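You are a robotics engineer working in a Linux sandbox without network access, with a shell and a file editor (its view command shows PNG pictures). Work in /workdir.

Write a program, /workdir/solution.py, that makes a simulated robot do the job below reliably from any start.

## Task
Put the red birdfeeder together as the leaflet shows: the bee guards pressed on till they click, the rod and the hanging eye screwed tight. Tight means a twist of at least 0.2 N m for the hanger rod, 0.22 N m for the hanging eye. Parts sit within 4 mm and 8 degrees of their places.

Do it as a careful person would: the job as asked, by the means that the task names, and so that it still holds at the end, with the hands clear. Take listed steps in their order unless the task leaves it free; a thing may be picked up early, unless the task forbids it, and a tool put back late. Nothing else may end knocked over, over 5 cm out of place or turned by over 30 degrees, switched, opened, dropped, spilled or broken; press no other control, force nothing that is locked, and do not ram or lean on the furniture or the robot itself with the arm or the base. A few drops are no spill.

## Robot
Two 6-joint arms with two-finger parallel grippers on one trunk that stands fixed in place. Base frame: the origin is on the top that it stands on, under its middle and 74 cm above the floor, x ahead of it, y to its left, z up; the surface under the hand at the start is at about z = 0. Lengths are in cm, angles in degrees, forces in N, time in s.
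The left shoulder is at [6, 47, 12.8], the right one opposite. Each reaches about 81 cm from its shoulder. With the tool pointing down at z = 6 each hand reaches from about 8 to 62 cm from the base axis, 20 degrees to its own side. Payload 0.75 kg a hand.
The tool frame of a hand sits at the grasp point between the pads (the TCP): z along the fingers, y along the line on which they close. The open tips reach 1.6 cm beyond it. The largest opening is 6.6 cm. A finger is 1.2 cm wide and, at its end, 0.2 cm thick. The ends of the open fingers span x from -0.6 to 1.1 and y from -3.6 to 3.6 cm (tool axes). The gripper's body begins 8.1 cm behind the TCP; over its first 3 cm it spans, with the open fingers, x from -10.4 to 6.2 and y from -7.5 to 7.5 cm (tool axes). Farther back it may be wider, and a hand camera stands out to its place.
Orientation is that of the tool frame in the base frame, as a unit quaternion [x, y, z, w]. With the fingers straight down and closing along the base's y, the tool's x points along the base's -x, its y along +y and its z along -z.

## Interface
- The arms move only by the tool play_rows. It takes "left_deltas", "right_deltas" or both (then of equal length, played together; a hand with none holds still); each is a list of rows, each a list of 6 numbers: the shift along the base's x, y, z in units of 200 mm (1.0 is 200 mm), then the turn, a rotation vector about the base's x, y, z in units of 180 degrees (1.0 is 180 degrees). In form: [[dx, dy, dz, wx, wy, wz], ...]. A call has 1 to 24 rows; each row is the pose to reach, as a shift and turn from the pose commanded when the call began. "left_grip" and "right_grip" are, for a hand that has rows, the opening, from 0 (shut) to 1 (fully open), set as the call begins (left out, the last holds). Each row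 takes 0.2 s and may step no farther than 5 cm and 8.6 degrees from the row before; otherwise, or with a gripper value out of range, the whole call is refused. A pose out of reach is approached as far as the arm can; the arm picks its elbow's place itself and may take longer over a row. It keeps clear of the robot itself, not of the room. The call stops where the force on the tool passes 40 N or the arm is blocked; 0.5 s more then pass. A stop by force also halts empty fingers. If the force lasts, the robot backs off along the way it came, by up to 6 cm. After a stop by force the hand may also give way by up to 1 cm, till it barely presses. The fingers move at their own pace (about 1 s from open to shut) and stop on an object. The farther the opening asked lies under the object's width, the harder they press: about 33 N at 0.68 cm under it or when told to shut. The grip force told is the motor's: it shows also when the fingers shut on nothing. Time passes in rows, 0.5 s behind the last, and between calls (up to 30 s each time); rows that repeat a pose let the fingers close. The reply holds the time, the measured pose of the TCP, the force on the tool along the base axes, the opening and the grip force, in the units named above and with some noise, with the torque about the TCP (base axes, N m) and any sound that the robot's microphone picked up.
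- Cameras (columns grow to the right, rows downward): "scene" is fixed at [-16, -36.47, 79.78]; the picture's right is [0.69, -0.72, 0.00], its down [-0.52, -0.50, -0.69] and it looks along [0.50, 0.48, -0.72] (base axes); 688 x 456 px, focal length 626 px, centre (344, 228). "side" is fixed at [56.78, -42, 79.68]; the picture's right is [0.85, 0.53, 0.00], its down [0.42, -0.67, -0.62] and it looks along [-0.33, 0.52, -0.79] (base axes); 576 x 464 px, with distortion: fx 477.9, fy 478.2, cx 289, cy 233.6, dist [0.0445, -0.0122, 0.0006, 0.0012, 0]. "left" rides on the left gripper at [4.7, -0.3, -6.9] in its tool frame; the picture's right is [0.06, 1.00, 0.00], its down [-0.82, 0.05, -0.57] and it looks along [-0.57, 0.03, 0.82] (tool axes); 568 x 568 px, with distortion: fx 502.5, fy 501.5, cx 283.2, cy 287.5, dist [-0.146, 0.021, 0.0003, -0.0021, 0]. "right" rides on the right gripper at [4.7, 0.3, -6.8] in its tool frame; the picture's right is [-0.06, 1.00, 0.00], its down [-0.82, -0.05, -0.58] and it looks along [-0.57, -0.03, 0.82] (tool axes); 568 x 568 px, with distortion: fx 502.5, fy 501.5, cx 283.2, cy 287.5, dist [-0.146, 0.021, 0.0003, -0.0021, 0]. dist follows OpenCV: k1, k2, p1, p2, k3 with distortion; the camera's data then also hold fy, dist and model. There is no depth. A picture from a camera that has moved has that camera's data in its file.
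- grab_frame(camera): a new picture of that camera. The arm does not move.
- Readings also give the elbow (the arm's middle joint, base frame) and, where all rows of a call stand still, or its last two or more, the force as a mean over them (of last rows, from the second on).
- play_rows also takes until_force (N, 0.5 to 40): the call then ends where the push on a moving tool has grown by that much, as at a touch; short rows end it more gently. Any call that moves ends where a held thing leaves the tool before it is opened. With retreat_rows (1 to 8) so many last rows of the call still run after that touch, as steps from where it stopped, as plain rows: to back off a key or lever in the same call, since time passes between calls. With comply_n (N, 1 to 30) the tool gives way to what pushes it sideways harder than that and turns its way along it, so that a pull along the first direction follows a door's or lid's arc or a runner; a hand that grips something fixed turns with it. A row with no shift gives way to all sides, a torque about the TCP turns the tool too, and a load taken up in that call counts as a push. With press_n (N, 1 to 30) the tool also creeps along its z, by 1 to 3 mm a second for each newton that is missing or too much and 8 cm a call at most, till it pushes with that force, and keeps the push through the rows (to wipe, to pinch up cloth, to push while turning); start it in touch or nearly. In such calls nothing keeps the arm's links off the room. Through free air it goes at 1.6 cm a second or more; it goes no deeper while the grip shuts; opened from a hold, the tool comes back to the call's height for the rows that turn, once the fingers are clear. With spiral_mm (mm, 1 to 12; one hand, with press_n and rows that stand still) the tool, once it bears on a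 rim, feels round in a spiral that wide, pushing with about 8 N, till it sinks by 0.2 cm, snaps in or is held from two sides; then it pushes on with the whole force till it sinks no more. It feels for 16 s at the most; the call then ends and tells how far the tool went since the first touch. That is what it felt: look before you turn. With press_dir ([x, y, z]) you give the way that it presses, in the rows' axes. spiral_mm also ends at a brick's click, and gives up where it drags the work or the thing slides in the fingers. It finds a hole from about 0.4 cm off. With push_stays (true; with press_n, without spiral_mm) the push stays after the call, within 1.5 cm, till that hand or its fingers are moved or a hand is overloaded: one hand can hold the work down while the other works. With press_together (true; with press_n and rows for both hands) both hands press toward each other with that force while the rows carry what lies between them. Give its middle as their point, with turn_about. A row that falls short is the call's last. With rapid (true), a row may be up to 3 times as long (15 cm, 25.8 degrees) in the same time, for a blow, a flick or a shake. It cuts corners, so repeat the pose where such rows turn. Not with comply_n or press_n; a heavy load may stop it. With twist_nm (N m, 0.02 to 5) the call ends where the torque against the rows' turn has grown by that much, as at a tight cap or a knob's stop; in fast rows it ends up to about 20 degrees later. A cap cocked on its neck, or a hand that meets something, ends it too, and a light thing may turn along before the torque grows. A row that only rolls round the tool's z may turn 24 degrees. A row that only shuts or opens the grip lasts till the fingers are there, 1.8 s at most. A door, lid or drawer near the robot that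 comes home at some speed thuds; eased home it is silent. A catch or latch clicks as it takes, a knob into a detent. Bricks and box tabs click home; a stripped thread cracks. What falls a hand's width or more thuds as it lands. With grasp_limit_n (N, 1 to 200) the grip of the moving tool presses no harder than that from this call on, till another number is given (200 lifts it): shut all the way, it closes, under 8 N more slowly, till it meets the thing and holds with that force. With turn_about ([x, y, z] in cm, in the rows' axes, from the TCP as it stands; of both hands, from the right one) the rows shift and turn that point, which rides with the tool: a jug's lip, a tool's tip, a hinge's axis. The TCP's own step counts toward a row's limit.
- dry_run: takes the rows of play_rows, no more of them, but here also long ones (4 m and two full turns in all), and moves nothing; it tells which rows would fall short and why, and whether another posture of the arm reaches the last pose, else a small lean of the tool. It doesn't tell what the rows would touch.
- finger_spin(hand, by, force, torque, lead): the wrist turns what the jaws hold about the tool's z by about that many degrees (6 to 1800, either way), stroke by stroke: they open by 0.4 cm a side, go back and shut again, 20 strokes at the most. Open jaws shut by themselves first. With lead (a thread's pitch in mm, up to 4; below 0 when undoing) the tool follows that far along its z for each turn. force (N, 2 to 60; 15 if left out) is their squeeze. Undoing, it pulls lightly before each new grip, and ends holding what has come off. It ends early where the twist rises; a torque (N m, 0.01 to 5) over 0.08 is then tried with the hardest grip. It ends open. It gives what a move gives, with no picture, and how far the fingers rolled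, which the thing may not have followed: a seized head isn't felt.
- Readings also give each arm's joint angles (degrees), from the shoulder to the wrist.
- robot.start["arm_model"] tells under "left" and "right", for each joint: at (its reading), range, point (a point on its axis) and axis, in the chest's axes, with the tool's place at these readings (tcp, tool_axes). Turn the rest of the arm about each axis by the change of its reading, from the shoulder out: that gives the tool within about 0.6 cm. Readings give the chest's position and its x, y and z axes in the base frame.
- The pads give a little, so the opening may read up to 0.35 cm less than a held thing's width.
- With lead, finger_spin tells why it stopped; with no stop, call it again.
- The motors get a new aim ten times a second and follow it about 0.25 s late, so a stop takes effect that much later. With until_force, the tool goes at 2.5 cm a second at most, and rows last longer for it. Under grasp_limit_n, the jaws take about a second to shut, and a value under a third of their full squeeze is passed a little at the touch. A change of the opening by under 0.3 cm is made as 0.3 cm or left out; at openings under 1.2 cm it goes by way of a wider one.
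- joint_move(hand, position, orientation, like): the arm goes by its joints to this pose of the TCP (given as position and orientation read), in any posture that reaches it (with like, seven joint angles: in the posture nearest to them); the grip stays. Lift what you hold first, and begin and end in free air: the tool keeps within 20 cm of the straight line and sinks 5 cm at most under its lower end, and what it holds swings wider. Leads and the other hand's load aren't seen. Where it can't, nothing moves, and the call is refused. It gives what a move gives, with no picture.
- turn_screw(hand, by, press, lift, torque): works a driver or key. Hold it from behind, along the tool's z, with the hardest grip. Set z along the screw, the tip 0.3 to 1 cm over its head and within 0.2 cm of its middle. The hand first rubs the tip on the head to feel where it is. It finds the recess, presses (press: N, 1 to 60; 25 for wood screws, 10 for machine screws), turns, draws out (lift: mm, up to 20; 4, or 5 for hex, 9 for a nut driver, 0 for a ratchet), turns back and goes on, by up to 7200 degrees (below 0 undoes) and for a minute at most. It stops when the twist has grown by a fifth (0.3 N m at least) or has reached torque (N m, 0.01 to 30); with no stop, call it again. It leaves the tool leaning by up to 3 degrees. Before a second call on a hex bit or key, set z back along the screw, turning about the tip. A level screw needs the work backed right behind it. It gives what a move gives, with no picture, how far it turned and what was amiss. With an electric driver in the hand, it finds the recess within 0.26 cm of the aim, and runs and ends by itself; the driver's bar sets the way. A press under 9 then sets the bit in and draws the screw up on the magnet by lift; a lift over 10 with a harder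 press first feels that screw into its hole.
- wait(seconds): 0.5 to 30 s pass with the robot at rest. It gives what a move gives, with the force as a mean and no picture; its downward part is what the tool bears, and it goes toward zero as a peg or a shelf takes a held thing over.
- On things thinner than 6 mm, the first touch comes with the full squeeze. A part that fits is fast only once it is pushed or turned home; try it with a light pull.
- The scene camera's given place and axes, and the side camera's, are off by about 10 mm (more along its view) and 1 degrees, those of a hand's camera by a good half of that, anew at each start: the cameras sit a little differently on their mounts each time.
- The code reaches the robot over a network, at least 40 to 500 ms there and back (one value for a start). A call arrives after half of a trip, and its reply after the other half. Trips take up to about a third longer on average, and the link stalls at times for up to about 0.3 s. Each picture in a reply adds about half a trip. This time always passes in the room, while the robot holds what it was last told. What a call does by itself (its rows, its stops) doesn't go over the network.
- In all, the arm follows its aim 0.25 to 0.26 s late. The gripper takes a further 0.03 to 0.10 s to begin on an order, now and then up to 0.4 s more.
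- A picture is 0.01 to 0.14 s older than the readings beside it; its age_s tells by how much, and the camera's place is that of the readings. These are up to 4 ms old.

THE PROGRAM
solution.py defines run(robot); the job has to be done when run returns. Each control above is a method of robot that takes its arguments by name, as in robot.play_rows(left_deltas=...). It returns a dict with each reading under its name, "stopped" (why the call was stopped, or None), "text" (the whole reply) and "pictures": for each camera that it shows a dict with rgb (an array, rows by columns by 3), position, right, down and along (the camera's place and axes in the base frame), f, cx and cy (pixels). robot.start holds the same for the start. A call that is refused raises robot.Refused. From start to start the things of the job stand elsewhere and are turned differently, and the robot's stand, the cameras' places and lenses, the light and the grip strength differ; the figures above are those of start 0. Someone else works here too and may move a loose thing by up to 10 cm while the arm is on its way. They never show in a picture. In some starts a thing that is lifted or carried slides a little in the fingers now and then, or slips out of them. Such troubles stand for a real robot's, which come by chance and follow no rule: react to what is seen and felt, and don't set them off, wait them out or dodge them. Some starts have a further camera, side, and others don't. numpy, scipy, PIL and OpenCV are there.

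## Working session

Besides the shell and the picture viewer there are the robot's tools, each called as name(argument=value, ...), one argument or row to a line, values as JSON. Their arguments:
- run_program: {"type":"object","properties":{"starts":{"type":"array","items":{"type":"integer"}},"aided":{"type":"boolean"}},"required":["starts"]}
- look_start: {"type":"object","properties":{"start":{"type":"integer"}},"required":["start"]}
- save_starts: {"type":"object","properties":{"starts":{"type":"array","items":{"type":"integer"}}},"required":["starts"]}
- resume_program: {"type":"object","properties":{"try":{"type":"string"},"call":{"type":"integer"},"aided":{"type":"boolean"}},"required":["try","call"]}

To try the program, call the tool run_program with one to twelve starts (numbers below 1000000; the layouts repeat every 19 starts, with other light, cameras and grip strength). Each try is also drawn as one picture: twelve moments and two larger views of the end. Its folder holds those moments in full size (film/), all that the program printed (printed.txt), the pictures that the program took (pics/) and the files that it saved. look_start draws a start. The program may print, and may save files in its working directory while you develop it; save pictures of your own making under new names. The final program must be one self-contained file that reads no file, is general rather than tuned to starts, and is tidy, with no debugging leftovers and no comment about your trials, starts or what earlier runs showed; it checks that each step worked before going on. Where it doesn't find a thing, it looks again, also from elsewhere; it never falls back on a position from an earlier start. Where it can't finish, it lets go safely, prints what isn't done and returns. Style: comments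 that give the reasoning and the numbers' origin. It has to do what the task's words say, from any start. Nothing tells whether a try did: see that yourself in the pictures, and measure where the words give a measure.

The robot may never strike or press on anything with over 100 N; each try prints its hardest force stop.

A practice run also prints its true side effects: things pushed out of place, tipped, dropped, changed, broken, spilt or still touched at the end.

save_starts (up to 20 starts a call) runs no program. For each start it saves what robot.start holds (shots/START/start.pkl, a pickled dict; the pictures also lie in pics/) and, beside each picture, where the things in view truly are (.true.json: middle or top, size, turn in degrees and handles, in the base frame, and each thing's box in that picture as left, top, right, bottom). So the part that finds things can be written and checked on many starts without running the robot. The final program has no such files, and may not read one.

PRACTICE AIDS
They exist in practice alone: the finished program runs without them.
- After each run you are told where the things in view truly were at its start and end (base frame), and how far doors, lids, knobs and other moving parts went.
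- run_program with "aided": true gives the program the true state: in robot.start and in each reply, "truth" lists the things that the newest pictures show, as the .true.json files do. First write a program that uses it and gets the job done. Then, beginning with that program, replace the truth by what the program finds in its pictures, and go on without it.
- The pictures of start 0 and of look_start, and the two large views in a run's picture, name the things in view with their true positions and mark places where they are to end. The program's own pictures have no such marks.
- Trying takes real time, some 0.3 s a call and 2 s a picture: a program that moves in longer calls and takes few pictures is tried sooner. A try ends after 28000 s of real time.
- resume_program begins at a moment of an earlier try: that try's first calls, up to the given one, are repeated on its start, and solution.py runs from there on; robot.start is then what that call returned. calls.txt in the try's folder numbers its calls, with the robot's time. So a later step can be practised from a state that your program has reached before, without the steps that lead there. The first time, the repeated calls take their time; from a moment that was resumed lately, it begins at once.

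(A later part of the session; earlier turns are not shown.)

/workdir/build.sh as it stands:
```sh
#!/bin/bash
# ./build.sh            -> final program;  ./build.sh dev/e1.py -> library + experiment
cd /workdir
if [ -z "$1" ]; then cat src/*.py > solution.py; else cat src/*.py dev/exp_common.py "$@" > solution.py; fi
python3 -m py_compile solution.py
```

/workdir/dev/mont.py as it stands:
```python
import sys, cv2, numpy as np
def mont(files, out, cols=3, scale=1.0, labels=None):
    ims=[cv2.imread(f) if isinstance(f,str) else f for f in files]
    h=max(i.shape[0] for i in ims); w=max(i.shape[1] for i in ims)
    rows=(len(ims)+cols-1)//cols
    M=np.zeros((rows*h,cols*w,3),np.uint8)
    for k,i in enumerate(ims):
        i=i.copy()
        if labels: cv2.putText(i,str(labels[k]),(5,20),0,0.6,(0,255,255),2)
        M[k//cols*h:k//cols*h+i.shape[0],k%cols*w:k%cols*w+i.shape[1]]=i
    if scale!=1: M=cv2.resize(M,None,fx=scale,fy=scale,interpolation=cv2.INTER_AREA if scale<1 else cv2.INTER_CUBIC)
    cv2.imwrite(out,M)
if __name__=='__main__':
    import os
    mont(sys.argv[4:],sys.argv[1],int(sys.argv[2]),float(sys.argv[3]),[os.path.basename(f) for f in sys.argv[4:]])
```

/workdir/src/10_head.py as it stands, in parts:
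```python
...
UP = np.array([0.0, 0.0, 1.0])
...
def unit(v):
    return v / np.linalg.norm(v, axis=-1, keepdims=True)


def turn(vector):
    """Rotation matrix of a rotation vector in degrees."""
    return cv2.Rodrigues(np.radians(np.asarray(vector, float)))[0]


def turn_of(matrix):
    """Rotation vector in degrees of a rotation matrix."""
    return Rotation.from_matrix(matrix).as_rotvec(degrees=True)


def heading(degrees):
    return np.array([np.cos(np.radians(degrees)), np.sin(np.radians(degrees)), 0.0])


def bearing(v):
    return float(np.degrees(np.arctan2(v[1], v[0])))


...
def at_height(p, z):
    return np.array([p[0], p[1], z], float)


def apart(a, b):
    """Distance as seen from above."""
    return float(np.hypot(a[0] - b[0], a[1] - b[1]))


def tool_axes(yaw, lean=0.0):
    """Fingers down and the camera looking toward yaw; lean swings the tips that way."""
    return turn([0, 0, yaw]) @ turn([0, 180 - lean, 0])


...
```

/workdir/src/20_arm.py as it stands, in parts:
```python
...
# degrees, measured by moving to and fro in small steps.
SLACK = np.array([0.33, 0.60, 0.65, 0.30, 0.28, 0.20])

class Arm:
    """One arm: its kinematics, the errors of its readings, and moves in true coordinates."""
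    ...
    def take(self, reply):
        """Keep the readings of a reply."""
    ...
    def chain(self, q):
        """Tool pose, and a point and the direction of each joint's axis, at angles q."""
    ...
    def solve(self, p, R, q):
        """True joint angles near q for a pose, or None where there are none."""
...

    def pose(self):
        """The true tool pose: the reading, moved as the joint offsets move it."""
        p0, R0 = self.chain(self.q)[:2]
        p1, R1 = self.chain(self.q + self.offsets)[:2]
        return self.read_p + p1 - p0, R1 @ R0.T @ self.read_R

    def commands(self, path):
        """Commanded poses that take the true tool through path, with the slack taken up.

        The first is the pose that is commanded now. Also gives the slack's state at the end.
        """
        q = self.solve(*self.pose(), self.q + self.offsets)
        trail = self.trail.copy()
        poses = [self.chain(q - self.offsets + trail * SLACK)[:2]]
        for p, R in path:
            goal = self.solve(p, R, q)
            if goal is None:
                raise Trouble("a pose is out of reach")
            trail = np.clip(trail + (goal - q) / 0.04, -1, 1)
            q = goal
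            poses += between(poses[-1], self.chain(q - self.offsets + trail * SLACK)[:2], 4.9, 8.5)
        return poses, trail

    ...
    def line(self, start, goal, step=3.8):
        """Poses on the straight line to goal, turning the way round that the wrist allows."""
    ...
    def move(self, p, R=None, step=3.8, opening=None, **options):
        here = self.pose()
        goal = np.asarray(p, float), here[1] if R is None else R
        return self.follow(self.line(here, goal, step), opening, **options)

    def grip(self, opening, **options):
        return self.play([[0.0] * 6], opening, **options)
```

```bash
cd /workdir; cut -c1-200 runs/007*/log.txt | head -90
```

```text
['stopped', 'text', 'clock', 'left_position', 'left_orientation', 'left_ft_force', 'left_ft_torque', 'left_grip_width', 'left_finger_force', 'left_joint angles', 'left_elbow', 'right_position', 'right
left 0 [30.19 15.4  14.  ] err [-0.06  0.1  -0.07] dq [-0.17 -0.39  0.67  0.31 -0.61 -0.59] trail [ 1.  1.  1. -1. -1.  1.] F [0.  0.3 1.6] 6.9
left 1 [30.19 15.4  14.  ] err [ 0.09 -0.18  0.17] dq [ 0.24  0.14 -0.53 -0.39  0.17 -0.09] trail [ 1.  1. -1. -1.  1.  1.] F [-0.8  2.1 -0.5] 7.9
left 2 [30.19 15.4  14.  ] err [-0.04 -0.05 -0.18] dq [-0.09  0.12  0.2   0.37 -0.3   0.29] trail [-1. -1.  1.  1. -1.  1.] F [ 2.4 -1.9 -0.3] 8.9
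left 3 [30.19 15.4  14.  ] err [ 0.02 -0.01  0.25] dq [-0.07 -0.12 -0.32  0.12  0.38 -0.29] trail [ 1. -1. -1. -1.  1. -1.] F [ 0.2 -0.1 -1.4] 9.9
left 4 [30.19 15.4  14.  ] err [-0.    0.17 -0.1 ] dq [ 0.02 -0.12  0.37 -0.34 -0.11  0.  ] trail [ 1.  1.  1. -1. -1.  1.] F [0.2 0.1 0.7] 10.8
left 0 [20.26 26.27 14.  ] err [ 0.05 -0.01  0.02] dq [ 0.1   0.22 -0.23 -0.24  0.23  0.81] trail [-1.  1.  1.  1. -1. -1.] F [-0.3 -0.6  0.9] 15.4
left 1 [20.26 26.27 14.  ] err [ 0.01 -0.06  0.13] dq [ 0.03 -0.19 -0.1   0.02 -0.02  0.08] trail [-1. -1.  1.  1. -1. -1.] F [ 1.4 -3.1  0.1] 16.4
left 2 [20.26 26.27 14.  ] err [-0.02  0.17 -0.21] dq [-0.2  -0.02  0.43  0.03 -0.21 -0.15] trail [-1.    1.    1.    0.42 -0.48 -1.  ] F [-0.6 -1.   0.6] 17.4
left 3 [20.26 26.27 14.  ] err [ 0.15 -0.14  0.23] dq [-0.05  0.35 -0.77 -0.08  0.58 -0.2 ] trail [ 1.    1.   -1.   -0.31  1.    1.  ] F [-1.5  1.1 -1.5] 18.4
left 4 [20.26 26.27 14.  ] err [-0.13 -0.03  0.  ] dq [ 0.22 -0.38  0.33  0.07 -0.36 -0.08] trail [ 1. -1.  1.  1. -1.  1.] F [ 1.6 -1.4 -0.5] 19.4
left 0 [29.71 24.59 14.  ] err [-0.13  0.13 -0.43] dq [-0.06 -0.01  0.88  0.08 -0.75 -0.38] trail [ 1.  1.  1. -1. -1.  1.] F [0.  0.2 1.8] 22.4
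left 1 [29.71 24.59 14.  ] err [ 0.19 -0.14  0.18] dq [-0.1   0.23 -0.62  0.07  0.25 -0.42] trail [ 1.  1. -1. -1.  1.  1.] F [-1.4  2.2 -0.1] 23.4
left 2 [29.71 24.59 14.  ] err [-0.19  0.1  -0.02] dq [ 0.23 -0.6   0.73 -0.23 -0.5   0.45] trail [ 1. -1.  1. -1. -1.  1.] F [ 2.8 -3.1 -0.3] 24.5
left 3 [29.71 24.59 14.  ] err [ 0.04 -0.14  0.16] dq [ 0.    0.34 -0.7   0.21  0.68 -0.03] trail [-1.  1. -1.  1.  1. -1.] F [-2.6  1.5 -0.9] 25.6
left 4 [29.71 24.59 14.  ] err [ 0.14  0.21 -0.02] dq [-0.29 -0.21  0.27 -0.26 -0.28 -0.29] trail [-1.   -1.    1.   -1.   -1.   -0.21] F [ 1.9 -1.4  0.4] 26.6
left 0 [34.96 26.32 14.  ] err [-0.17  0.22 -0.28] dq [-0.11 -0.05  0.62 -0.06 -0.14 -0.68] trail [-0.12  1.    1.   -1.   -1.   -1.  ] F [-0.2 -0.6  1.6] 30.2
left 1 [34.96 26.32 14.  ] err [ 0.07 -0.11  0.02] dq [ 0.04  0.13 -0.2   0.06 -0.05 -0.09] trail [ 1.    1.   -1.    0.43  1.    1.  ] F [-2.2  1.1 -0.4] 31.2
left 2 [34.96 26.32 14.  ] err [-0.15  0.16  0.07] dq [ 0.05 -0.38  0.33 -0.23  0.12  0.16] trail [ 0.05 -1.    1.   -0.95  1.    1.  ] F [ 2.8 -2.1  0.1] 32.1
left 3 [34.96 26.32 14.  ] err [ 0.28 -0.15  0.09] dq [-0.06  0.15 -0.36  0.01 -0.38  0.31] trail [-1.  1. -1.  1. -1. -1.] F [-2.4  0.8 -1.1] 33.1
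left 4 [34.96 26.32 14.  ] err [-0.26  0.23  0.04] dq [-0.03 -0.36  0.37 -0.05  0.44  0.03] trail [ 0.55 -1.    1.    0.67  1.   -1.  ] F [ 1.8 -1.3 -0.4] 34.1
right 0 [ 33.72 -14.6   10.  ] err [-0.35 -0.02  0.23] dq [ 0.22 -0.64  0.49  0.28  0.04 -0.04] trail [ 1.  1.  1.  1. -1. -1.] F [ 0.9 -0.2  1.5] 76.0
right 1 [ 33.72 -14.6   10.  ] err [ 0.28  0.04 -0.05] dq [-0.1   0.19 -0.17 -0.36 -0.37 -0.04] trail [-1.    1.   -1.   -1.   -1.    0.06] F [-2.5 -3.7 -0.8] 77.0
right 2 [ 33.72 -14.6   10.  ] err [-0.29 -0.04 -0.04] dq [ 0.27  0.05  0.01 -0.02  0.58  0.1 ] trail [ 1. -1.  1.  1.  1.  1.] F [ 3.7  2.7 -0.1] 78.0
right 3 [ 33.72 -14.6   10.  ] err [ 0.11  0.05 -0.04] dq [-0.08 -0.02  0.11  0.03 -0.48  0.11] trail [-1.   -1.    0.66  1.   -1.   -1.  ] F [ 2.3  2.6 -0.3] 79.0
right 4 [ 33.72 -14.6   10.  ] err [0.05 0.03 0.31] dq [-0.03 -0.01 -0.61  0.02  0.74  0.13] trail [ 1.   -0.45 -1.    0.34  1.   -1.  ] F [-1.6 -1.5 -0.1] 80.0
right 0 [22.81 -4.64 10.  ] err [ 0.28 -0.2  -0.02] dq [-0.27 -0.19  0.34 -0.36 -0.23  0.51] trail [-1.  1.  1.  1. -1.  1.] F [0.4 1.  1.2] 82.6
right 1 [22.81 -4.64 10.  ] err [-0.06  0.08  0.03] dq [ 0.02  0.19 -0.36  0.2   0.34  0.16] trail [ 1.  1. -1.  1.  1. -1.] F [-1.6 -4.5 -1.2] 83.6
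right 2 [22.81 -4.64 10.  ] err [-0.05 -0.07 -0.31] dq [ 0.13  0.    0.61 -0.27 -0.64 -0.28] trail [ 0.56 -1.    1.   -1.   -1.   -1.  ] F [ 1.1  4.4 -0.4] 84.6
right 3 [22.81 -4.64 10.  ] err [0.11 0.03 0.37] dq [-0.2   0.04 -0.78  0.21  0.91 -0.09] trail [-1. -1. -1.  1.  1.  1.] F [ 0.1 -1.1 -2. ] 85.6
right 4 [22.81 -4.64 10.  ] err [0.01 0.03 0.03] dq [ 0.08 -0.13  0.14 -0.2  -0.28  0.24] trail [ 1. -1.  1. -1. -1.  1.] F [1.6 3.9 1. ] 86.7
right 0 [24.8  -9.93 10.  ] err [-0.01  0.21 -0.14] dq [ 0.26  0.11  0.13 -0.26 -0.76  0.65] trail [-1.  1.  1.  1. -1. -1.] F [-0.6  0.8  0.4] 90.2
right 1 [24.8  -9.93 10.  ] err [ 0.05  0.04 -0.06] dq [-0.07  0.27 -0.28  0.07  0.21 -0.51] trail [-1. -1. -1.  1.  1. -1.] F [-0.5 -0.5 -2. ] 91.2
right 2 [24.8  -9.93 10.  ] err [ 0.18 -0.04 -0.08] dq [-0.2   0.03  0.12 -0.1  -0.32 -0.21] trail [ 0.65 -1.    1.   -0.69 -1.    1.  ] F [ 2.4  3.5 -0.4] 92.2
right 3 [24.8  -9.93 10.  ] err [-0.14 -0.02  0.1 ] dq [ 0.29 -0.03 -0.16 -0.29  0.48  0.54] trail [ 1. -1. -1.  1.  1.  1.] F [ 0.6 -0.5 -2.1] 93.2
right 4 [24.8  -9.93 10.  ] err [ 0.14 -0.08  0.03] dq [-0.4  -0.07  0.04  0.39 -0.05 -0.35] trail [-1.   -0.21  1.    1.   -1.   -1.  ] F [1.2 1.7 0.5] 94.2
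0 45 every row is in reach
45 45 every row is in reach
90 45 every row is in reach
0 -35 every row is in reach
45 -35 every row is in reach
90 -35 every row is in reach
clock: 109.7
left_position: [30.09, 21.77, 17.7]
left_orientation: [0.663, 0.642, -0.279, 0.265]
left_ft_force: [-1.8, 0.2, 0.1]
left_ft_torque: [0.01, -0.03, 0.03]
left_grip_width: 6.6
left_finger_force: 0.1
left_joint angles: [24.1, -12.4, 0.0, 125.1, 50.3, 59.1, -91.8]
left_elbow: [5.39, 47.21, 43.4]
right_position: [29.93, -13.86, 14.92]
right_orientation: [0.002, 1.0, -0.012, -0.006]
right_ft_force: [1.6, 3.8, 0.4]
right_ft_torque: [-0.04, -0.02, -0.02]
right_grip_width: 1.95
right_finger_force: 0.0
right_joint angles: [54.3, 11.9, 0.0, 89.7, -0.3, 79.9, 54.5]
right_elbow: [13.0, -37.2, 40.88]
chest position: [0.0, -0.01, 12.79]
chest axes: [[1.0, 0.0, 0.0], [0.0, 1.0, 0.0], [0.0, 0.0, 1.0]]
```

```bash
cd /workdir; python3 - <<'E'
import sys,pickle; sys.path.insert(0,'dev')
from mont import *
A=pickle.load(open('runs/006_start0/log.pkl','rb')); B=pickle.load(open('runs/007_start0/log.pkl','rb'))
V=A+B
print([(i,v['tag']) for i,v in enumerate(V)])
ids=[0,2,4,5,6,8,10,11,12,14,15,20]
mont([V[i]['pic']['rgb'][...,::-1] for i in ids],'dev/out/a.png',4,0.88,ids)
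mont([V[i]['pic']['rgb'][...,::-1] for i in (17,18,19)],'dev/out/b.png',3,1)
E
```

```text
[(0, 'cover'), (1, 'cover'), (2, 'cover'), (3, 'moat'), (4, 'moat'), (5, 'rod'), (6, 'rod'), (7, 'dish'), (8, 'dish'), (9, 'dish'), (10, 'eye'), (11, 'eye'), (12, 'eye'), (13, 'small'), (14, 'small'), (15, 'small'), (16, 'small'), (17, 'small'), (18, 'small'), (19, 'ext'), (20, 'ext'), (21, 'hand'), (22, 'hand')]
```

View /workdir/dev/out/a.png

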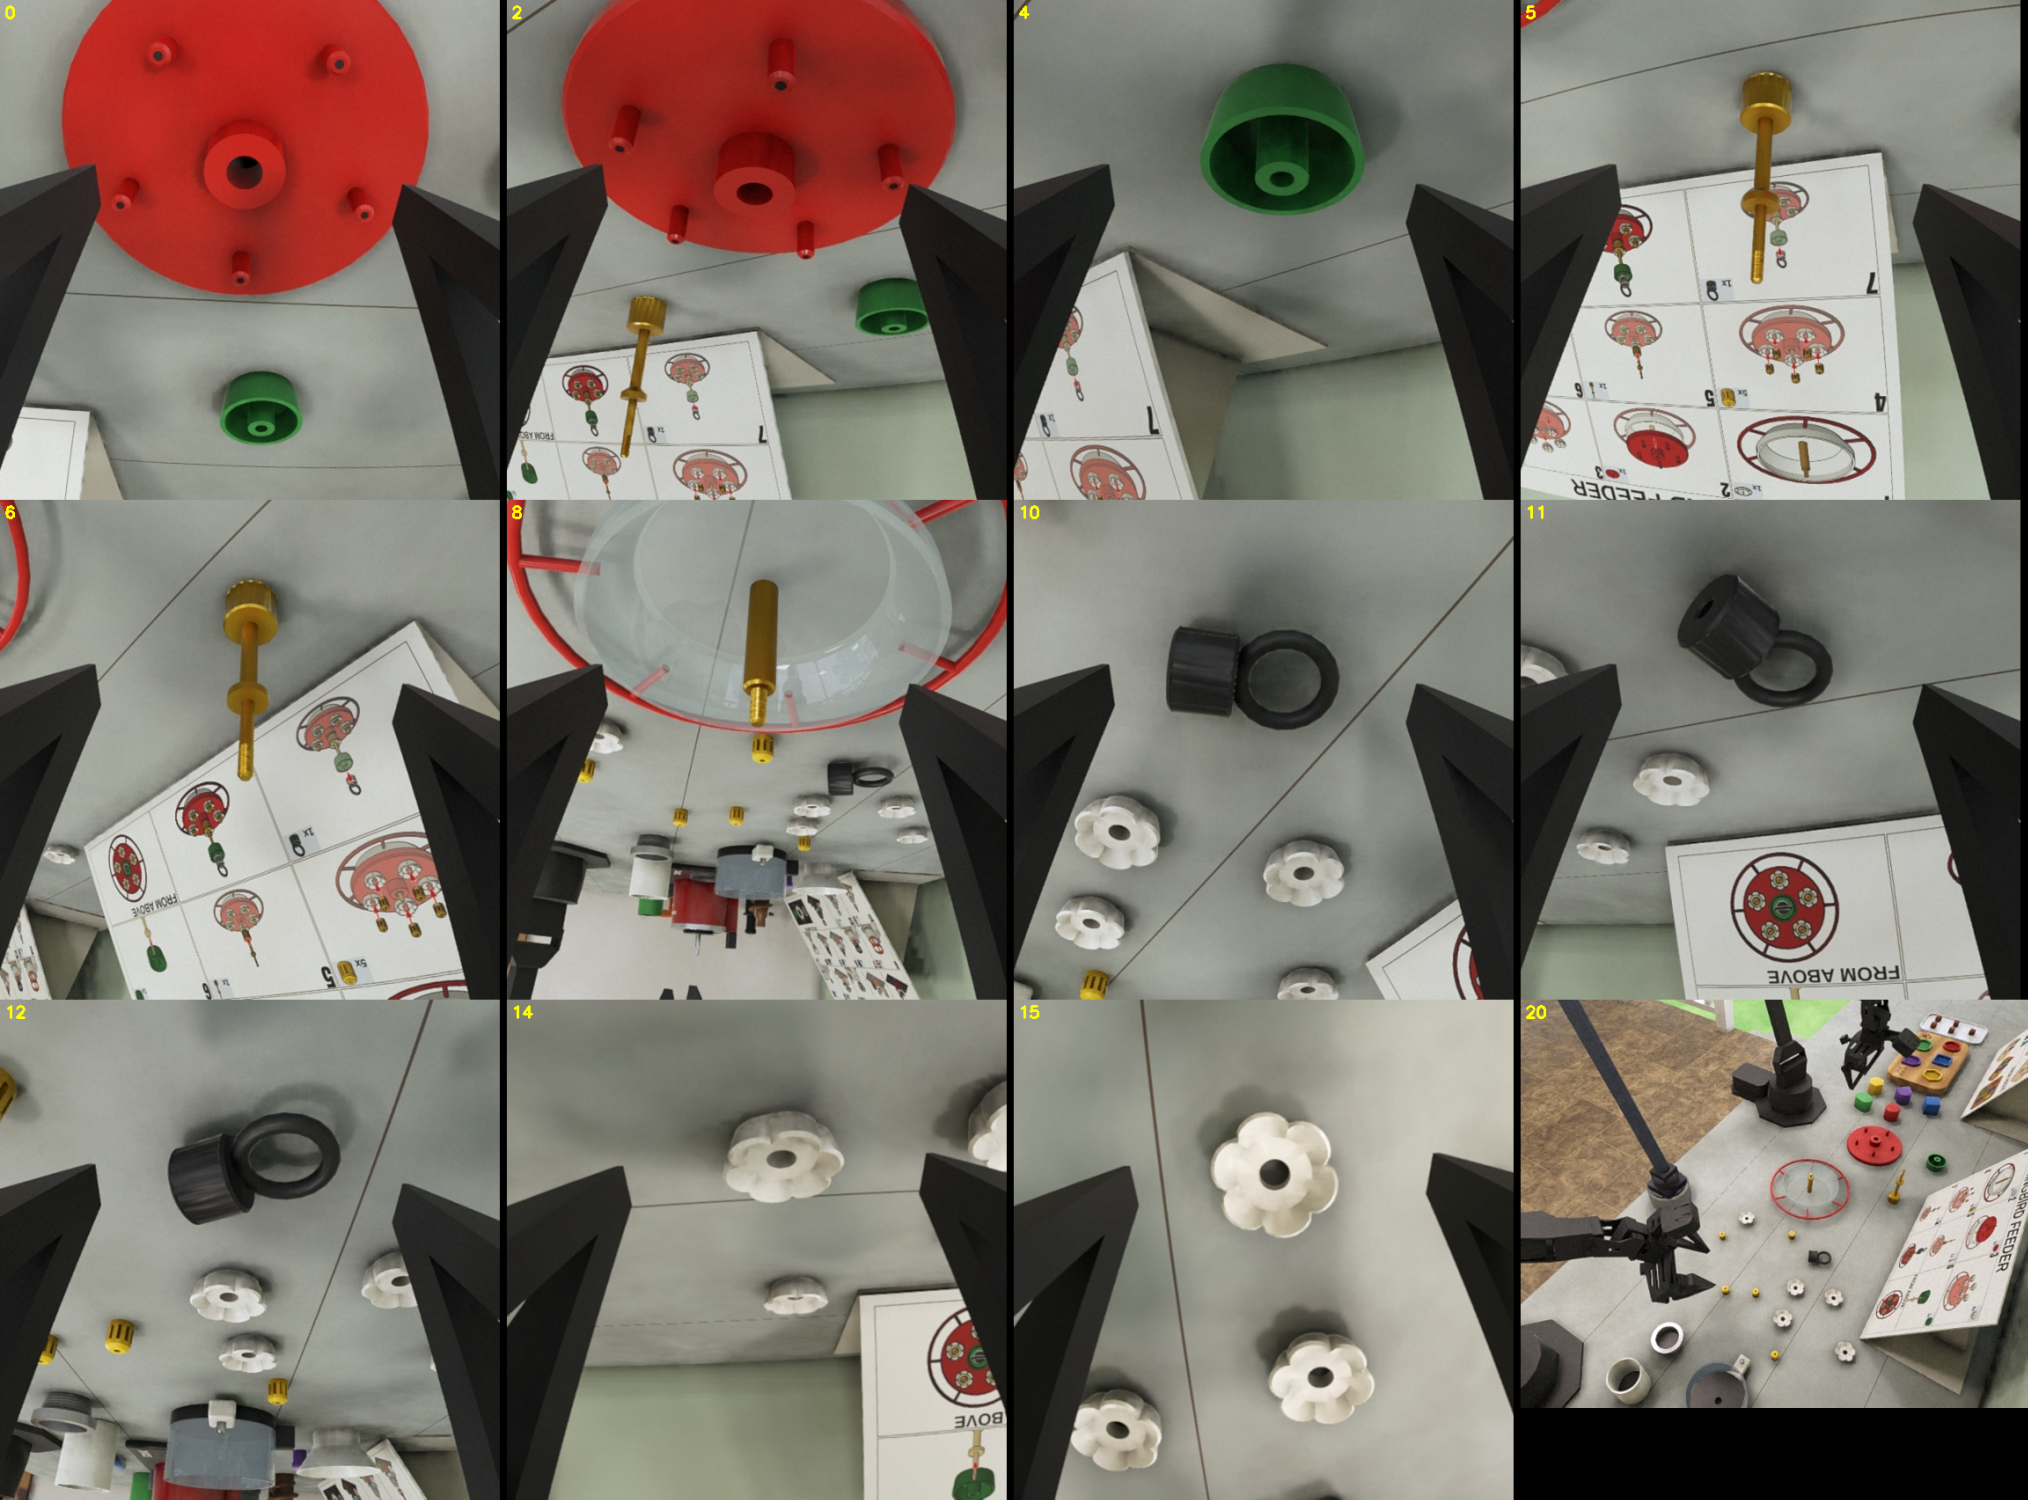

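View /workdir/dev/out/b.png

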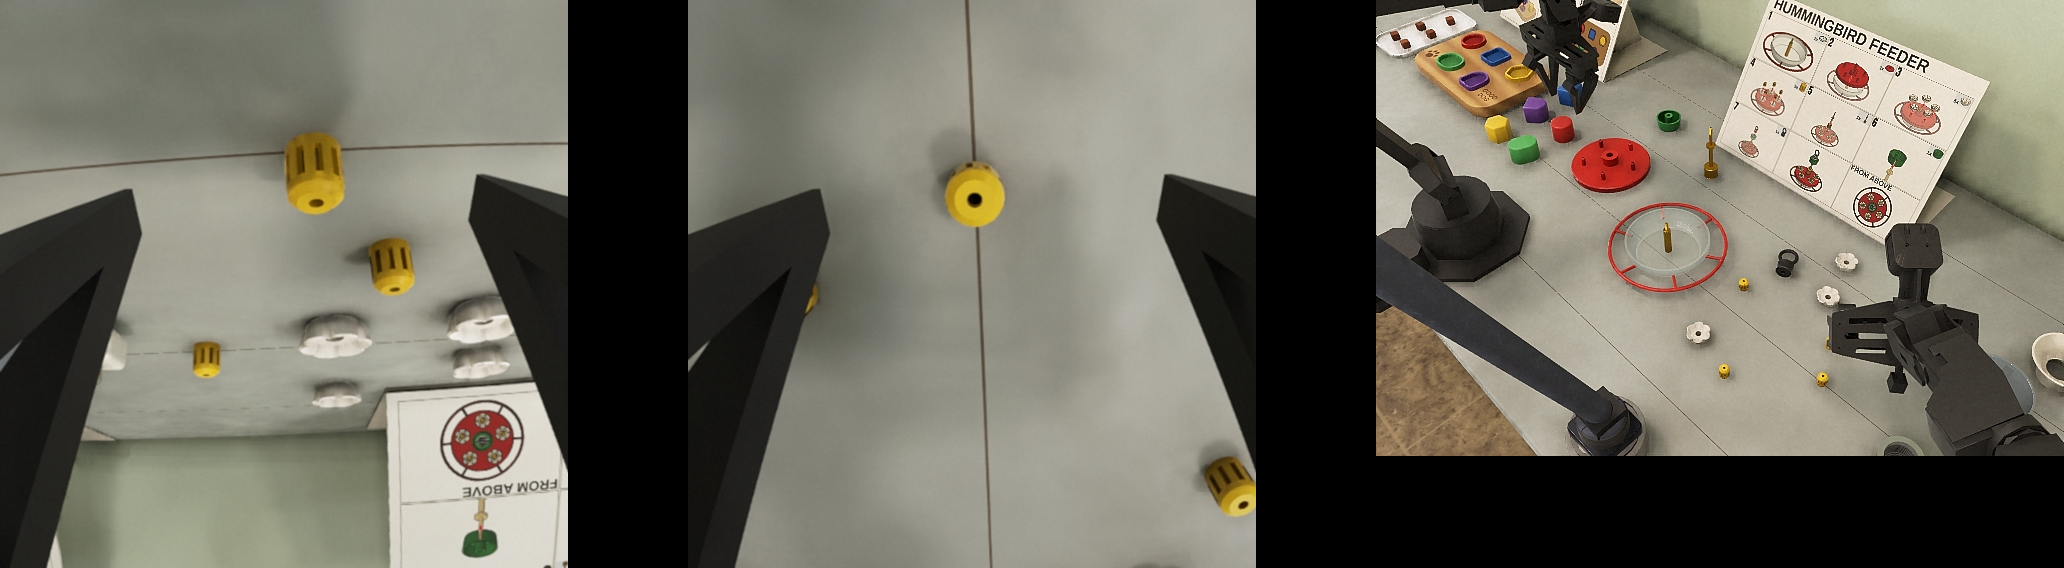

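```bash
cd /workdir; cat > src/30_shot.py <<'E'
# --------------------------------------------------------------- the pictures

class Shot:
    """A picture from a hand's camera, placed with the arm's present calibration."""

    def __init__(self, arm, picture):
        self.arm, self.q, self.width = arm, arm.q.copy(), arm.width
        self.focal = np.array([picture["f"], picture.get("fy", picture["f"])])
        self.middle = np.array([picture["cx"], picture["cy"]], float)
        self.dist = np.array(picture.get("dist", np.zeros(5)), float)
        self.read_c = np.array(picture["position"], float)
        self.read_R = Rotation.from_matrix(
            np.c_[picture["right"], picture["down"], picture["along"]]).as_matrix()
        self.read_tool = arm.read_p.copy(), arm.read_R.copy()
        self.joints = arm.chain(self.q)[2:]
        # The table is grey and fills most of the view: dividing by its colour takes out
        # the camera's brightness and cast, and leaves the table at about 1.
        rgb = picture["rgb"].astype(np.float32)
        some = rgb[::4, ::4].reshape(-1, 3)
        grey = some[(some.min(1) > 0.7 * some.max(1)) & (some.max(1) > 80)]
        self.rgb = rgb / (np.median(grey, 0) if len(grey) > 200 else np.float32(150))
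        self.place()

    def posed(self, offsets, mount):
        """The camera's place and axes under the given joint offsets and mount error."""
        c, R = self.read_c + self.read_R @ mount[:3], self.read_R @ turn(mount[3:])
        for point, axis, angle in zip(self.joints[0][::-1], self.joints[1][::-1], offsets[::-1]):
            step = turn(axis * angle)
            c, R = point + step @ (c - point), step @ R
        return c, R

    def place(self):
        self.c, self.R = self.posed(self.arm.offsets, self.arm.mount)
        self.tool = self.arm.corrected(self.q, *self.read_tool)

    def project(self, points):
        """Pixels of points of the base frame; far outside the picture where there are none."""
        X = (np.asarray(points, float) - self.c) @ self.R
        depth = np.maximum(X[..., 2], 0.1)
        x, y = X[..., 0] / depth, X[..., 1] / depth
        k1, k2, p1, p2, k3 = self.dist
        r = np.minimum(x * x + y * y, 1.3)      # beyond this the lens formula folds back
        gain = 1 + r * (k1 + r * (k2 + r * k3))
        bent = np.stack([x * gain + 2 * p1 * x * y + p2 * (r + 2 * x * x),
                         y * gain + p1 * (r + 2 * y * y) + 2 * p2 * x * y], -1)
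        return np.where((r < 1.3)[..., None], bent * self.focal + self.middle, -999.0)

    def rays(self, pixels):
        """Lines of sight in the camera's own axes, with a depth of 1."""
        K = np.array([[self.focal[0], 0, self.middle[0]], [0, self.focal[1], self.middle[1]], [0, 0, 1]])
        flat = cv2.undistortPointsIter(np.array(pixels, float).reshape(-1, 1, 2), K, self.dist,
                                       None, None, (3, 30, 1e-9)).reshape(-1, 2)
        return np.c_[flat, np.ones(len(flat))]

    def on_level(self, pixels, z):
        sight = self.rays(pixels) @ self.R.T
        return self.c + sight * (z - self.c[2]) / np.minimum(sight[:, 2:], -0.05)

    def read(self, pixels, image=None):
        pixels = np.asarray(pixels, np.float32)
        return cv2.remap(self.rgb if image is None else image, pixels[..., 0], pixels[..., 1],
                         cv2.INTER_LINEAR, borderMode=cv2.BORDER_CONSTANT, borderValue=0)

    def from_above(self, low, high, z, step, image=None):
        """The level z as a map: rows run along x and columns along y."""
        x, y = np.meshgrid(np.arange(low[0], high[0], step), np.arange(low[1], high[1], step), indexing="ij")
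        return self.read(self.project(np.stack([x, y, np.full_like(x, z)], -1)), image)


E
python3 - <<'E'
s=open('/workdir/src/20_arm.py').read()
a=s.index('    def pose(self):'); b=s.index('    def commands(')
s=s[:a]+'''    def corrected(self, q, p, R):
        """A pose read at angles q, moved as the joint offsets move it."""
        p0, R0 = self.chain(q)[:2]
        p1, R1 = self.chain(q + self.offsets)[:2]
        return p + p1 - p0, R1 @ R0.T @ R

    def pose(self):
        return self.corrected(self.q, self.read_p, self.read_R)

'''+s[b:]
open('/workdir/src/20_arm.py','w').write(s)
E
cat > dev/lib.py <<'E'
import glob,pickle,sys,os,types
sys.path.insert(0,'/workdir/dev')
from mont import mont
exec(compile(''.join(open(f).read() for f in sorted(glob.glob('/workdir/src/*.py'))),'SRC','exec'))
np.set_printoptions(precision=2,suppress=True,linewidth=200)
CAL={(0,'right'):([-0.82,-0.27,0.18,2.68,-0.26,-4.4],[-0.48,0.22,-0.2,-0.4,0.23,-0.09]),(0,'left'):([-0.41,0.12,0.11,0.62,-0.14,1.74],[0.14,0.03,-0.19,0.01,-0.35,-0.38]),
 (4,'right'):([0.29,0.14,-0.05,0.03,-0.81,3.62],[-0.91,0.03,0.13,0.42,-0.11,0.66]),(7,'right'):([1.28,0.24,-0.43,-2.68,-1.14,-1.79],[0.47,-0.25,0.31,0.17,-0.04,-0.24]),(7,'left'):([-0.85,-0.16,0.1,1.,0.89,0.4],[0.11,-0.04,0.11,1.,-0.16,-0.12])}
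def arms_of(n,start=None):
    rb=types.SimpleNamespace(start=start or pickle.load(open(f'/workdir/shots/{n%19}/start.pkl','rb')))
    A={s:Arm(rb,s) for s in('left','right')}
    for s in A:
        if (n,s) in CAL: A[s].offsets,A[s].mount=map(np.array,CAL[n,s])
    return A
def shot_of(A,v):
    a=A[v['side']]
    if 'read' in v: a.take(v['read'])
    else:
        a.q=v['q']; a.width=v['width']
        if 'rp' in v: a.read_p,a.read_R=v['rp']
        else: a.read_p,a.read_R=a.chain(a.q)[:2]
    return Shot(a,v['pic'])
def bgr(im): return np.clip(im*150,0,255).astype(np.uint8)[...,::-1].copy()
def side_view(S,c,w,z0,z1,k=60):
    d=unit(at_height(np.array(c)-S.c,0)); e=np.cross(d,UP)
    z,u=np.meshgrid(np.arange(z1,z0,-1/k),np.arange(-w,w,1/k),indexing='ij')
    im=bgr(S.read(S.project(at_height(c,0)+u[...,None]*e+z[...,None]*UP)))
    for zz in np.arange(np.ceil(z0),z1,0.5):
        y=int((z1-zz)*k); cv2.line(im,(0,y),(im.shape[1] if zz%1==0 else 20,y),(255,255,0),1)
        if zz%1==0: cv2.putText(im,'%g'%zz,(0,y-2),0,0.5,(255,0,0),1)
    for uu in np.arange(-int(w),w,1): x=int((uu+w)*k); cv2.line(im,(x,0),(x,im.shape[0]),(255,255,0),1)
    return im
def top_view(S,c,w,z,k=60):
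    im=bgr(S.from_above(np.array(c[:2])-w,np.array(c[:2])+w,z,1/k))
    for uu in np.arange(-int(w),w,1):
        x=int((uu+w)*k); cv2.line(im,(x,0),(x,im.shape[0]),(255,255,0),1); cv2.line(im,(0,x),(im.shape[0],x),(255,255,0),1)
    return im
E
cd dev; python3 - <<'E'
from lib import *
A=arms_of(0)
V=pickle.load(open('../runs/006_start0/log.pkl','rb'))+pickle.load(open('../runs/007_start0/log.pkl','rb'))
S=[shot_of(A,v) for v in V[:19]]
t=[side_view(S[5],[46.8,28.6,0],2,-1.5,12,70),side_view(S[8],[28.1,19.8,0],2,-1.5,12,70),side_view(S[2],[35,43.7,0],2.5,-1.5,12,70),side_view(S[4],[51.4,45.4,0],3,-3,6,70),
 np.vstack([side_view(S[14],[40.1,-12.5,0],2.2,-1,3,100),side_view(S[17],[26.8,-13.6,0],2.2,-1,3,100)])]
H=max(i.shape[0] for i in t); cv2.imwrite('out/a.png',np.hstack([np.vstack([i,np.zeros((H-i.shape[0],i.shape[1],3),np.uint8)]) for i in t]))
mont([top_view(S[10],[39.7,3.8],3.3,1.25,70),top_view(S[15],[40.1,-12.5],3.3,1.3,70),top_view(S[3],[51.4,45.4],3.3,2.6,70),top_view(S[0],[35,43.7],6.6,2.5,35)],'out/b.png',4,1)
E
```

```text
(no output)
```

View /workdir/dev/out/a.png

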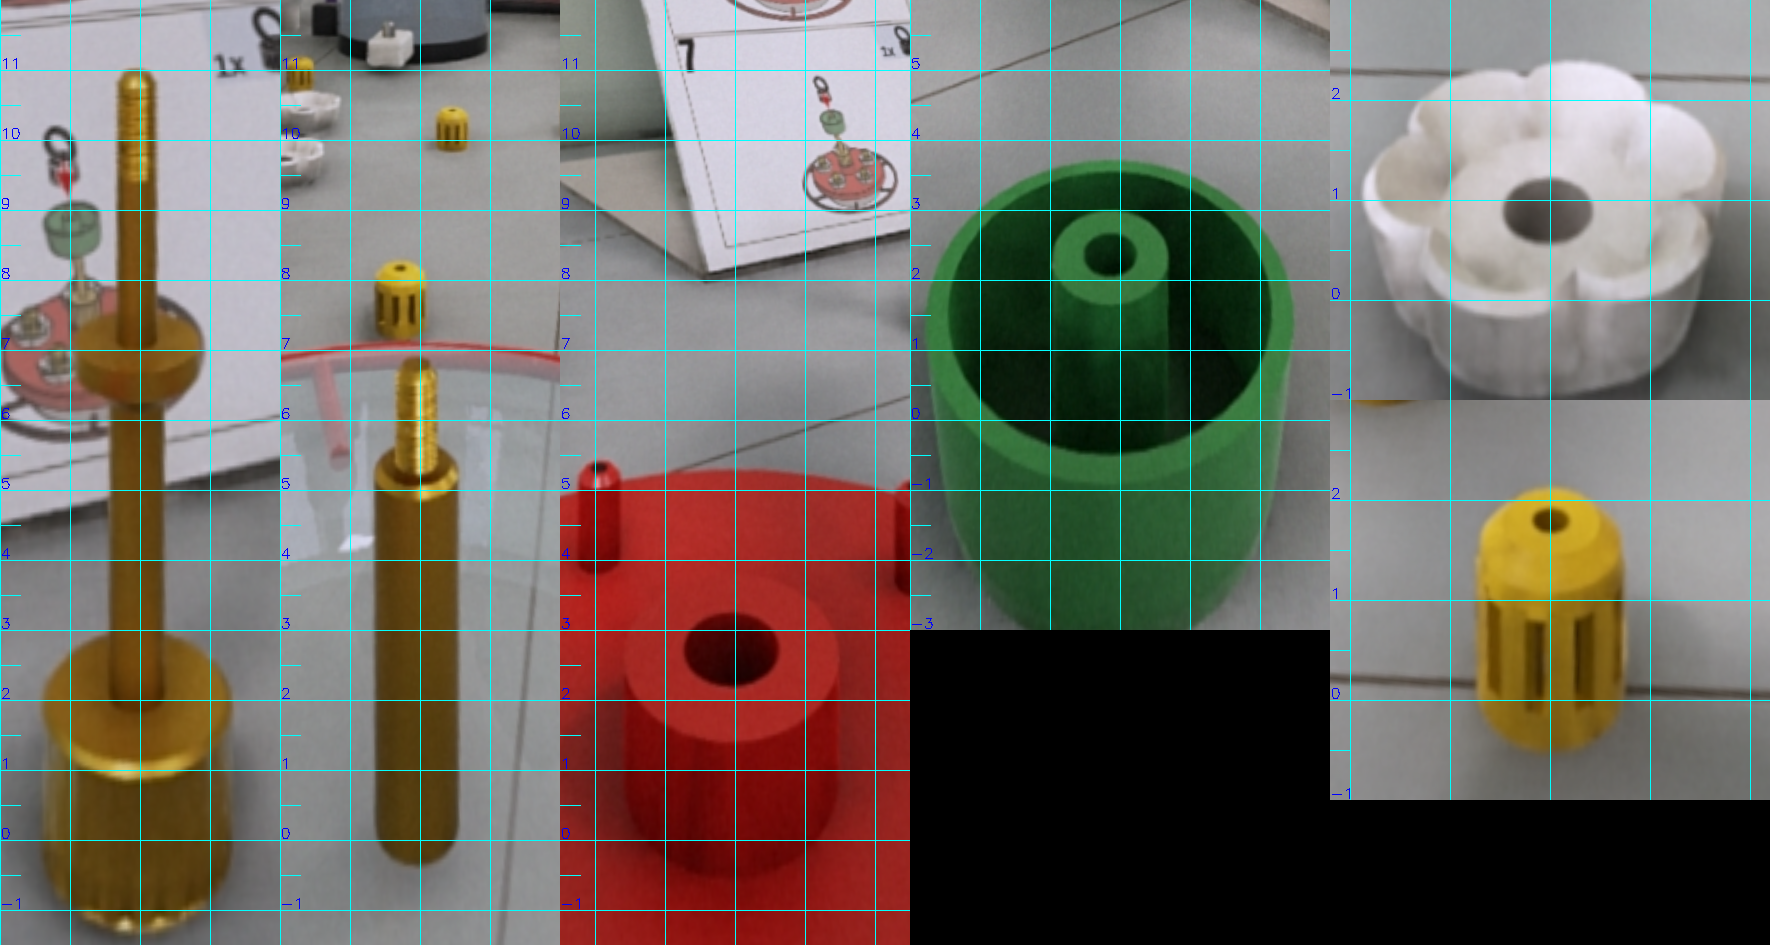

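View /workdir/dev/out/b.png

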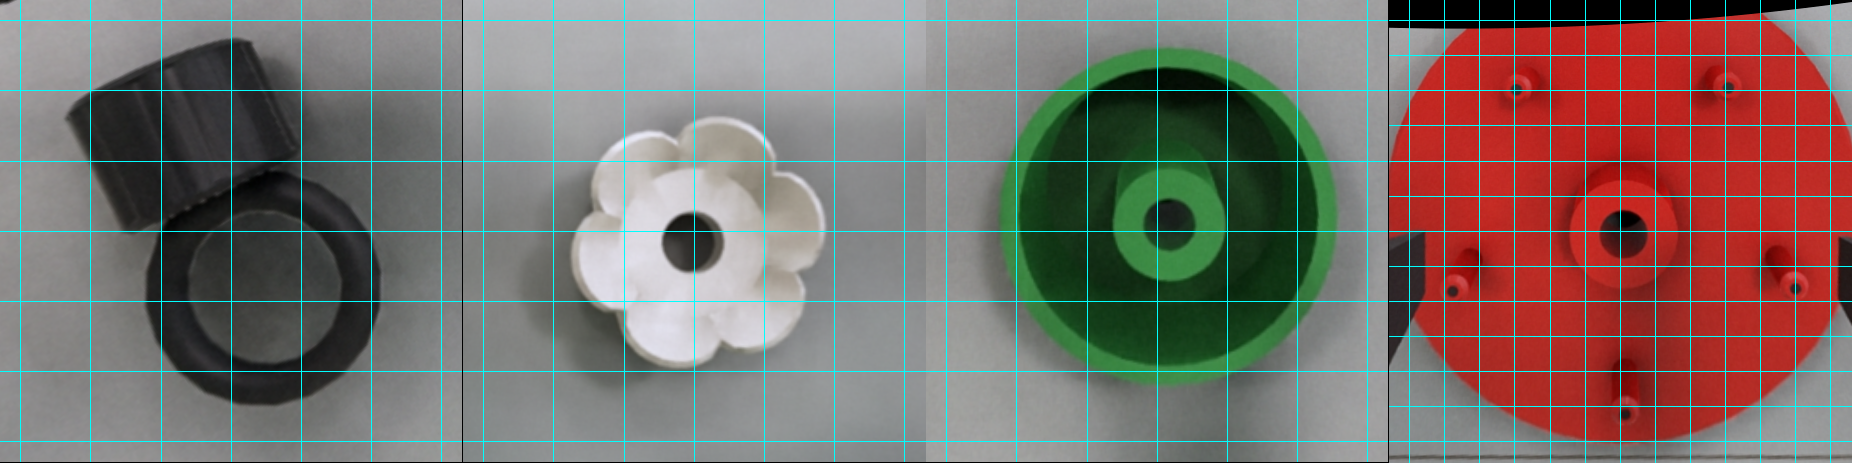

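```bash
cd /workdir
python3 - <<'E'
s=open('src/20_arm.py').read()
s=s.replace("SLACK = np.array([0.33, 0.60, 0.65, 0.30, 0.28, 0.20])","SLACK = np.array([0.27, 0.48, 0.42, 0.12, 0.10, 0.20])")
s=s.replace('''    def grip(self''','''    def aim(self, target, point=(0, 0, 0), within=0.04, tries=5):
        """Bring a point of the tool over target with the wrist alone; gives the miss that is left.

        The wrist's joints stick least, and 3 mm at the tips are under a degree for them.
        """
        for attempt in range(tries + 1):
            p, R = self.pose()
            spot = p + R @ point
            miss = (target - spot)[:2]
            if np.linalg.norm(miss) < within or attempt == tries:
                return float(np.linalg.norm(miss))
            _, _, points, axes = self.chain(self.q + self.offsets)
            lever = np.radians(np.cross(axes[3:5], spot - points[3:5]))[:, :2].T
            change, trail = np.zeros(6), self.trail.copy()
            change[3:5] = np.clip(np.linalg.solve(lever, miss), -2, 2)
            change[np.abs(change) < 0.06] = 0
            trail[change != 0] = np.sign(change[change != 0])
            p0, R0 = self.chain(self.q)[:2]
            p1, R1 = self.chain(self.q + change + (trail - self.trail) * SLACK)[:2]
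            self.trail = trail
            self.play([np.r_[(p1 - p0) / 20, turn_of(R1 @ R0.T) / 180].tolist()])

    def grip(self''')
open('src/20_arm.py','w').write(s)
E
cat > dev/exp_common.py <<'E'
import pickle, time
LOG=[]; _f=open('log.txt','w')
np.set_printoptions(precision=2,suppress=True,linewidth=200)
def say(*a): print(*a,file=_f,flush=True)
def snap(arm,tag='',cam=None):
    o=arm.robot.grab_frame(camera=cam or arm.side)
    LOG.append(dict(tag=tag,side=arm.side,pic=o['pictures'][cam or arm.side],q=arm.q.copy(),rp=(arm.read_p,arm.read_R),pose=arm.pose(),width=arm.width,truth=o.get('truth')))
    pickle.dump(LOG,open('log.pkl','wb'))
    return o
_play=Arm.play
def extra(o): return [l for l in o['text'].split('\n') if not l.startswith(('left_','right_','chest','clock','left joints','right joints'))]
def play(self,rows,opening=None,**k):
    o=_play(self,rows,opening,**k); p,R=self.pose()
    say('   %6.1f'%o['clock'],self.side[0],len(rows),p,'tilt',R[:2,2]*57.3,'yaw %.0f'%bearing(-R[:,0]),'F',self.force,'Tz %.2f'%self.torque[2],'w',self.width,k or '',o['stopped'] or '',*extra(o))
    return o
Arm.play=play
def tr(o,name,near=None):
    L=[t for t in o['truth'] if t['name']==name]
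    if near is not None: L.sort(key=lambda t:apart(t['centre'],near))
    t=L[0]; say('TRUTH',name,t['centre'],'yaw',t['yaw'],'tilt',t['tilt'],t['foot_top_z']); return t
def setup(robot):
    L=Arm(robot,'left'); R=Arm(robot,'right')
    L.offsets=np.array([-0.41,0.12,0.11,0.62,-0.14,1.74]); R.offsets=np.array([-0.82,-0.27,0.18,2.68,-0.26,-4.4])
    return L,R
def pick(A,c,z,yaw,w,hover=9):
    Q=tool_axes(yaw)
    A.move(at_height(c,hover),Q,opening=w); A.move(at_height(c,z+1),Q); A.aim(at_height(c,0),within=0.08); A.move(at_height(c,z)); 
    A.grip(0); p,R=A.pose(); say('held off',(at_height(c,0)-p)@R)
    A.move(at_height(c,hover),Q)
    return (at_height(c,0)-p)@R
E
cat > dev/e2.py <<'E'
def run(robot):
    L,R=setup(robot)
    R.move([28,-25,20],tool_axes(30))
    D=np.array([28.1,19.8,0]); 
    L.move([33,40,15],tool_axes(0))
    pt=pick(L,[35,43.7],3.1,0,4.5,12); o=snap(L,'heldcover'); tr(o,'feeder cover')
    Q=tool_axes(-40)
    L.move(at_height(D,12),Q); L.move(at_height(D,10.5),Q); L.aim(D,pt); o=snap(L,'covover'); tr(o,'feeder cover')
    o=L.move(at_height(L.pose()[0],4.5),step=0.5,until_force=6); tr(o,'feeder cover');tr(o,'nectar dish')
    L.grip(4.5); L.move(at_height(D,14),Q); o=snap(L,'covon'); t=tr(o,'feeder cover'); tr(o,'nectar dish')
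    peg=at_height(t['centre'],0)+5*heading(t['yaw']-90-72); say('peg',peg); yaw=bearing(peg-D)
    zc=t['foot_top_z'][0]+1.15
    for name,c,zg,w,h in(('feeder flower',[19.9,4.1],1.9,5,1.65),('bee guard',[31.4,5.7],2.3,3,1.65)):
        L.move(at_height(c,14),tool_axes(-60))
        pt=pick(L,c,zg,-60,w,12); o=snap(L,'held'); tr(o,name,c)
        Q=tool_axes(yaw); z=zc+h-(-pt[2])
        L.move(at_height(peg,12),Q); L.move(at_height(peg,z+3),Q); snap(L,'over'); L.move(at_height(peg,z+0.5),Q); L.aim(peg,pt); o=snap(L,'over'); tr(o,name,peg)
        o=L.move(at_height(L.pose()[0],z-2.5),step=0.5,until_force=6); tr(o,name,peg); snap(L,'on')
        if name=='bee guard':
            o=L.play([[0]*6]*8,press_n=15); tr(o,name,peg)
            o=L.play([[0]*6]*8,press_n=28); tr(o,name,peg)
        L.grip(w-0.7); L.move(at_height(peg,12),Q); o=snap(L,'placed'); tr(o,name,peg); tr(o,'nectar dish')
    c=[46.8,28.6]
    L.move([35,25,22],tool_axes(-20))
    pt=pick(L,c,7.6,-20,3.5,17); o=snap(L,'heldrod'); tr(o,'hanger rod')
    Q=tool_axes(-50); z=6.85+pt[2]
    L.move(at_height(D,17),Q); L.move(at_height(D,z+0.5),Q); L.aim(D,pt);  o=snap(L,'over'); tr(o,'hanger rod')
    o=L.move(at_height(L.pose()[0],z-2.5),step=0.5,until_force=6); tr(o,'hanger rod'); snap(L,'on')
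    o=robot.finger_spin(hand='left',by=360,force=15,lead=1.0); L.take(o); say(o['text']); tr(o,'hanger rod'); tr(o,'nectar dish'); snap(L,'spun')
E
./build.sh dev/e2.py
```

```text
(no output)
```

resume_program(
  try="runs/006_start0",
  call=1,
  aided=true,
)

```text
start 0: the program ran to its end; ended at 132 s after 95 calls; force stops 0; side effects: none; picture: runs/008_start0/film.png
truly, at the start (base frame, cm): nectar dish middle [28.1, 19.8, 3.4], turned -5.0 degrees; feeder cover middle [35.0, 43.7, 1.5], turned 90.0 degrees; feeder flower middle [19.9, 4.1, 0.7], turned -106.0 degrees; feeder flower middle [53.5, -11.8, 0.7], turned -121.0 degrees; feeder flower middle [40.1, -12.5, 0.7], turned -47.0 degrees; feeder flower middle [46.6, -3.1, 0.7], turned -19.0 degrees; feeder flower middle [38.8, -5.3, 0.7], turned -101.0 degrees; ant moat middle [51.4, 45.4, 1.3], turned 118.0 degrees; bee guard middle [31.4, 5.7, 0.9], turned -106.0 degrees; bee guard middle [18.1, -3.0, 0.9], turned -1.0 degrees; bee guard middle [26.8, -13.6, 0.9], turned -170.0 degrees; bee guard middle [42.7, -19.5, 0.9], turned 169.0 degrees; bee guard middle [32.5, -10.8, 0.9], turned -152.0 degrees; hanger rod middle [46.8, 28.6, 5.5], turned 54.0 degrees; hanging eye middle [39.7, 3.8, 1.2], turned 116.0 degrees; foam sieve middle [24.0, -28.0, 1.4], turned -90.0 degrees
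truly, at the end (base frame, cm): nectar dish middle [28.0, 19.5, 3.4], turned -4.0 degrees; feeder cover middle [28.0, 19.6, 4.1], turned 51.0 degrees; feeder flower middle [26.3, 14.9, 4.5], turned -150.0 degrees; feeder flower middle [53.5, -11.8, 0.7], turned -121.0 degrees; feeder flower middle [40.1, -12.5, 0.7], turned -47.0 degrees; feeder flower middle [46.6, -3.1, 0.7], turned -19.0 degrees; feeder flower middle [38.8, -5.3, 0.7], turned -101.0 degrees; ant moat middle [51.4, 45.4, 1.3], turned 118.0 degrees; bee guard middle [26.3, 14.9, 5.5], turned -157.0 degrees; bee guard middle [18.1, -3.0, 0.9], turned -1.0 degrees; bee guard middle [26.8, -13.6, 0.9], turned -170.0 degrees; bee guard middle [42.7, -19.5, 0.9], turned 169.0 degrees; bee guard middle [32.5, -10.8, 0.9], turned -152.0 degrees; hanger rod middle [37.2, 20.6, 3.1], turned -67.0 degrees; hanging eye middle [39.7, 3.8, 1.2], turned 116.0 degrees; foam sieve middle [24.0, -28.0, 1.4], turned -90.0 degrees
```

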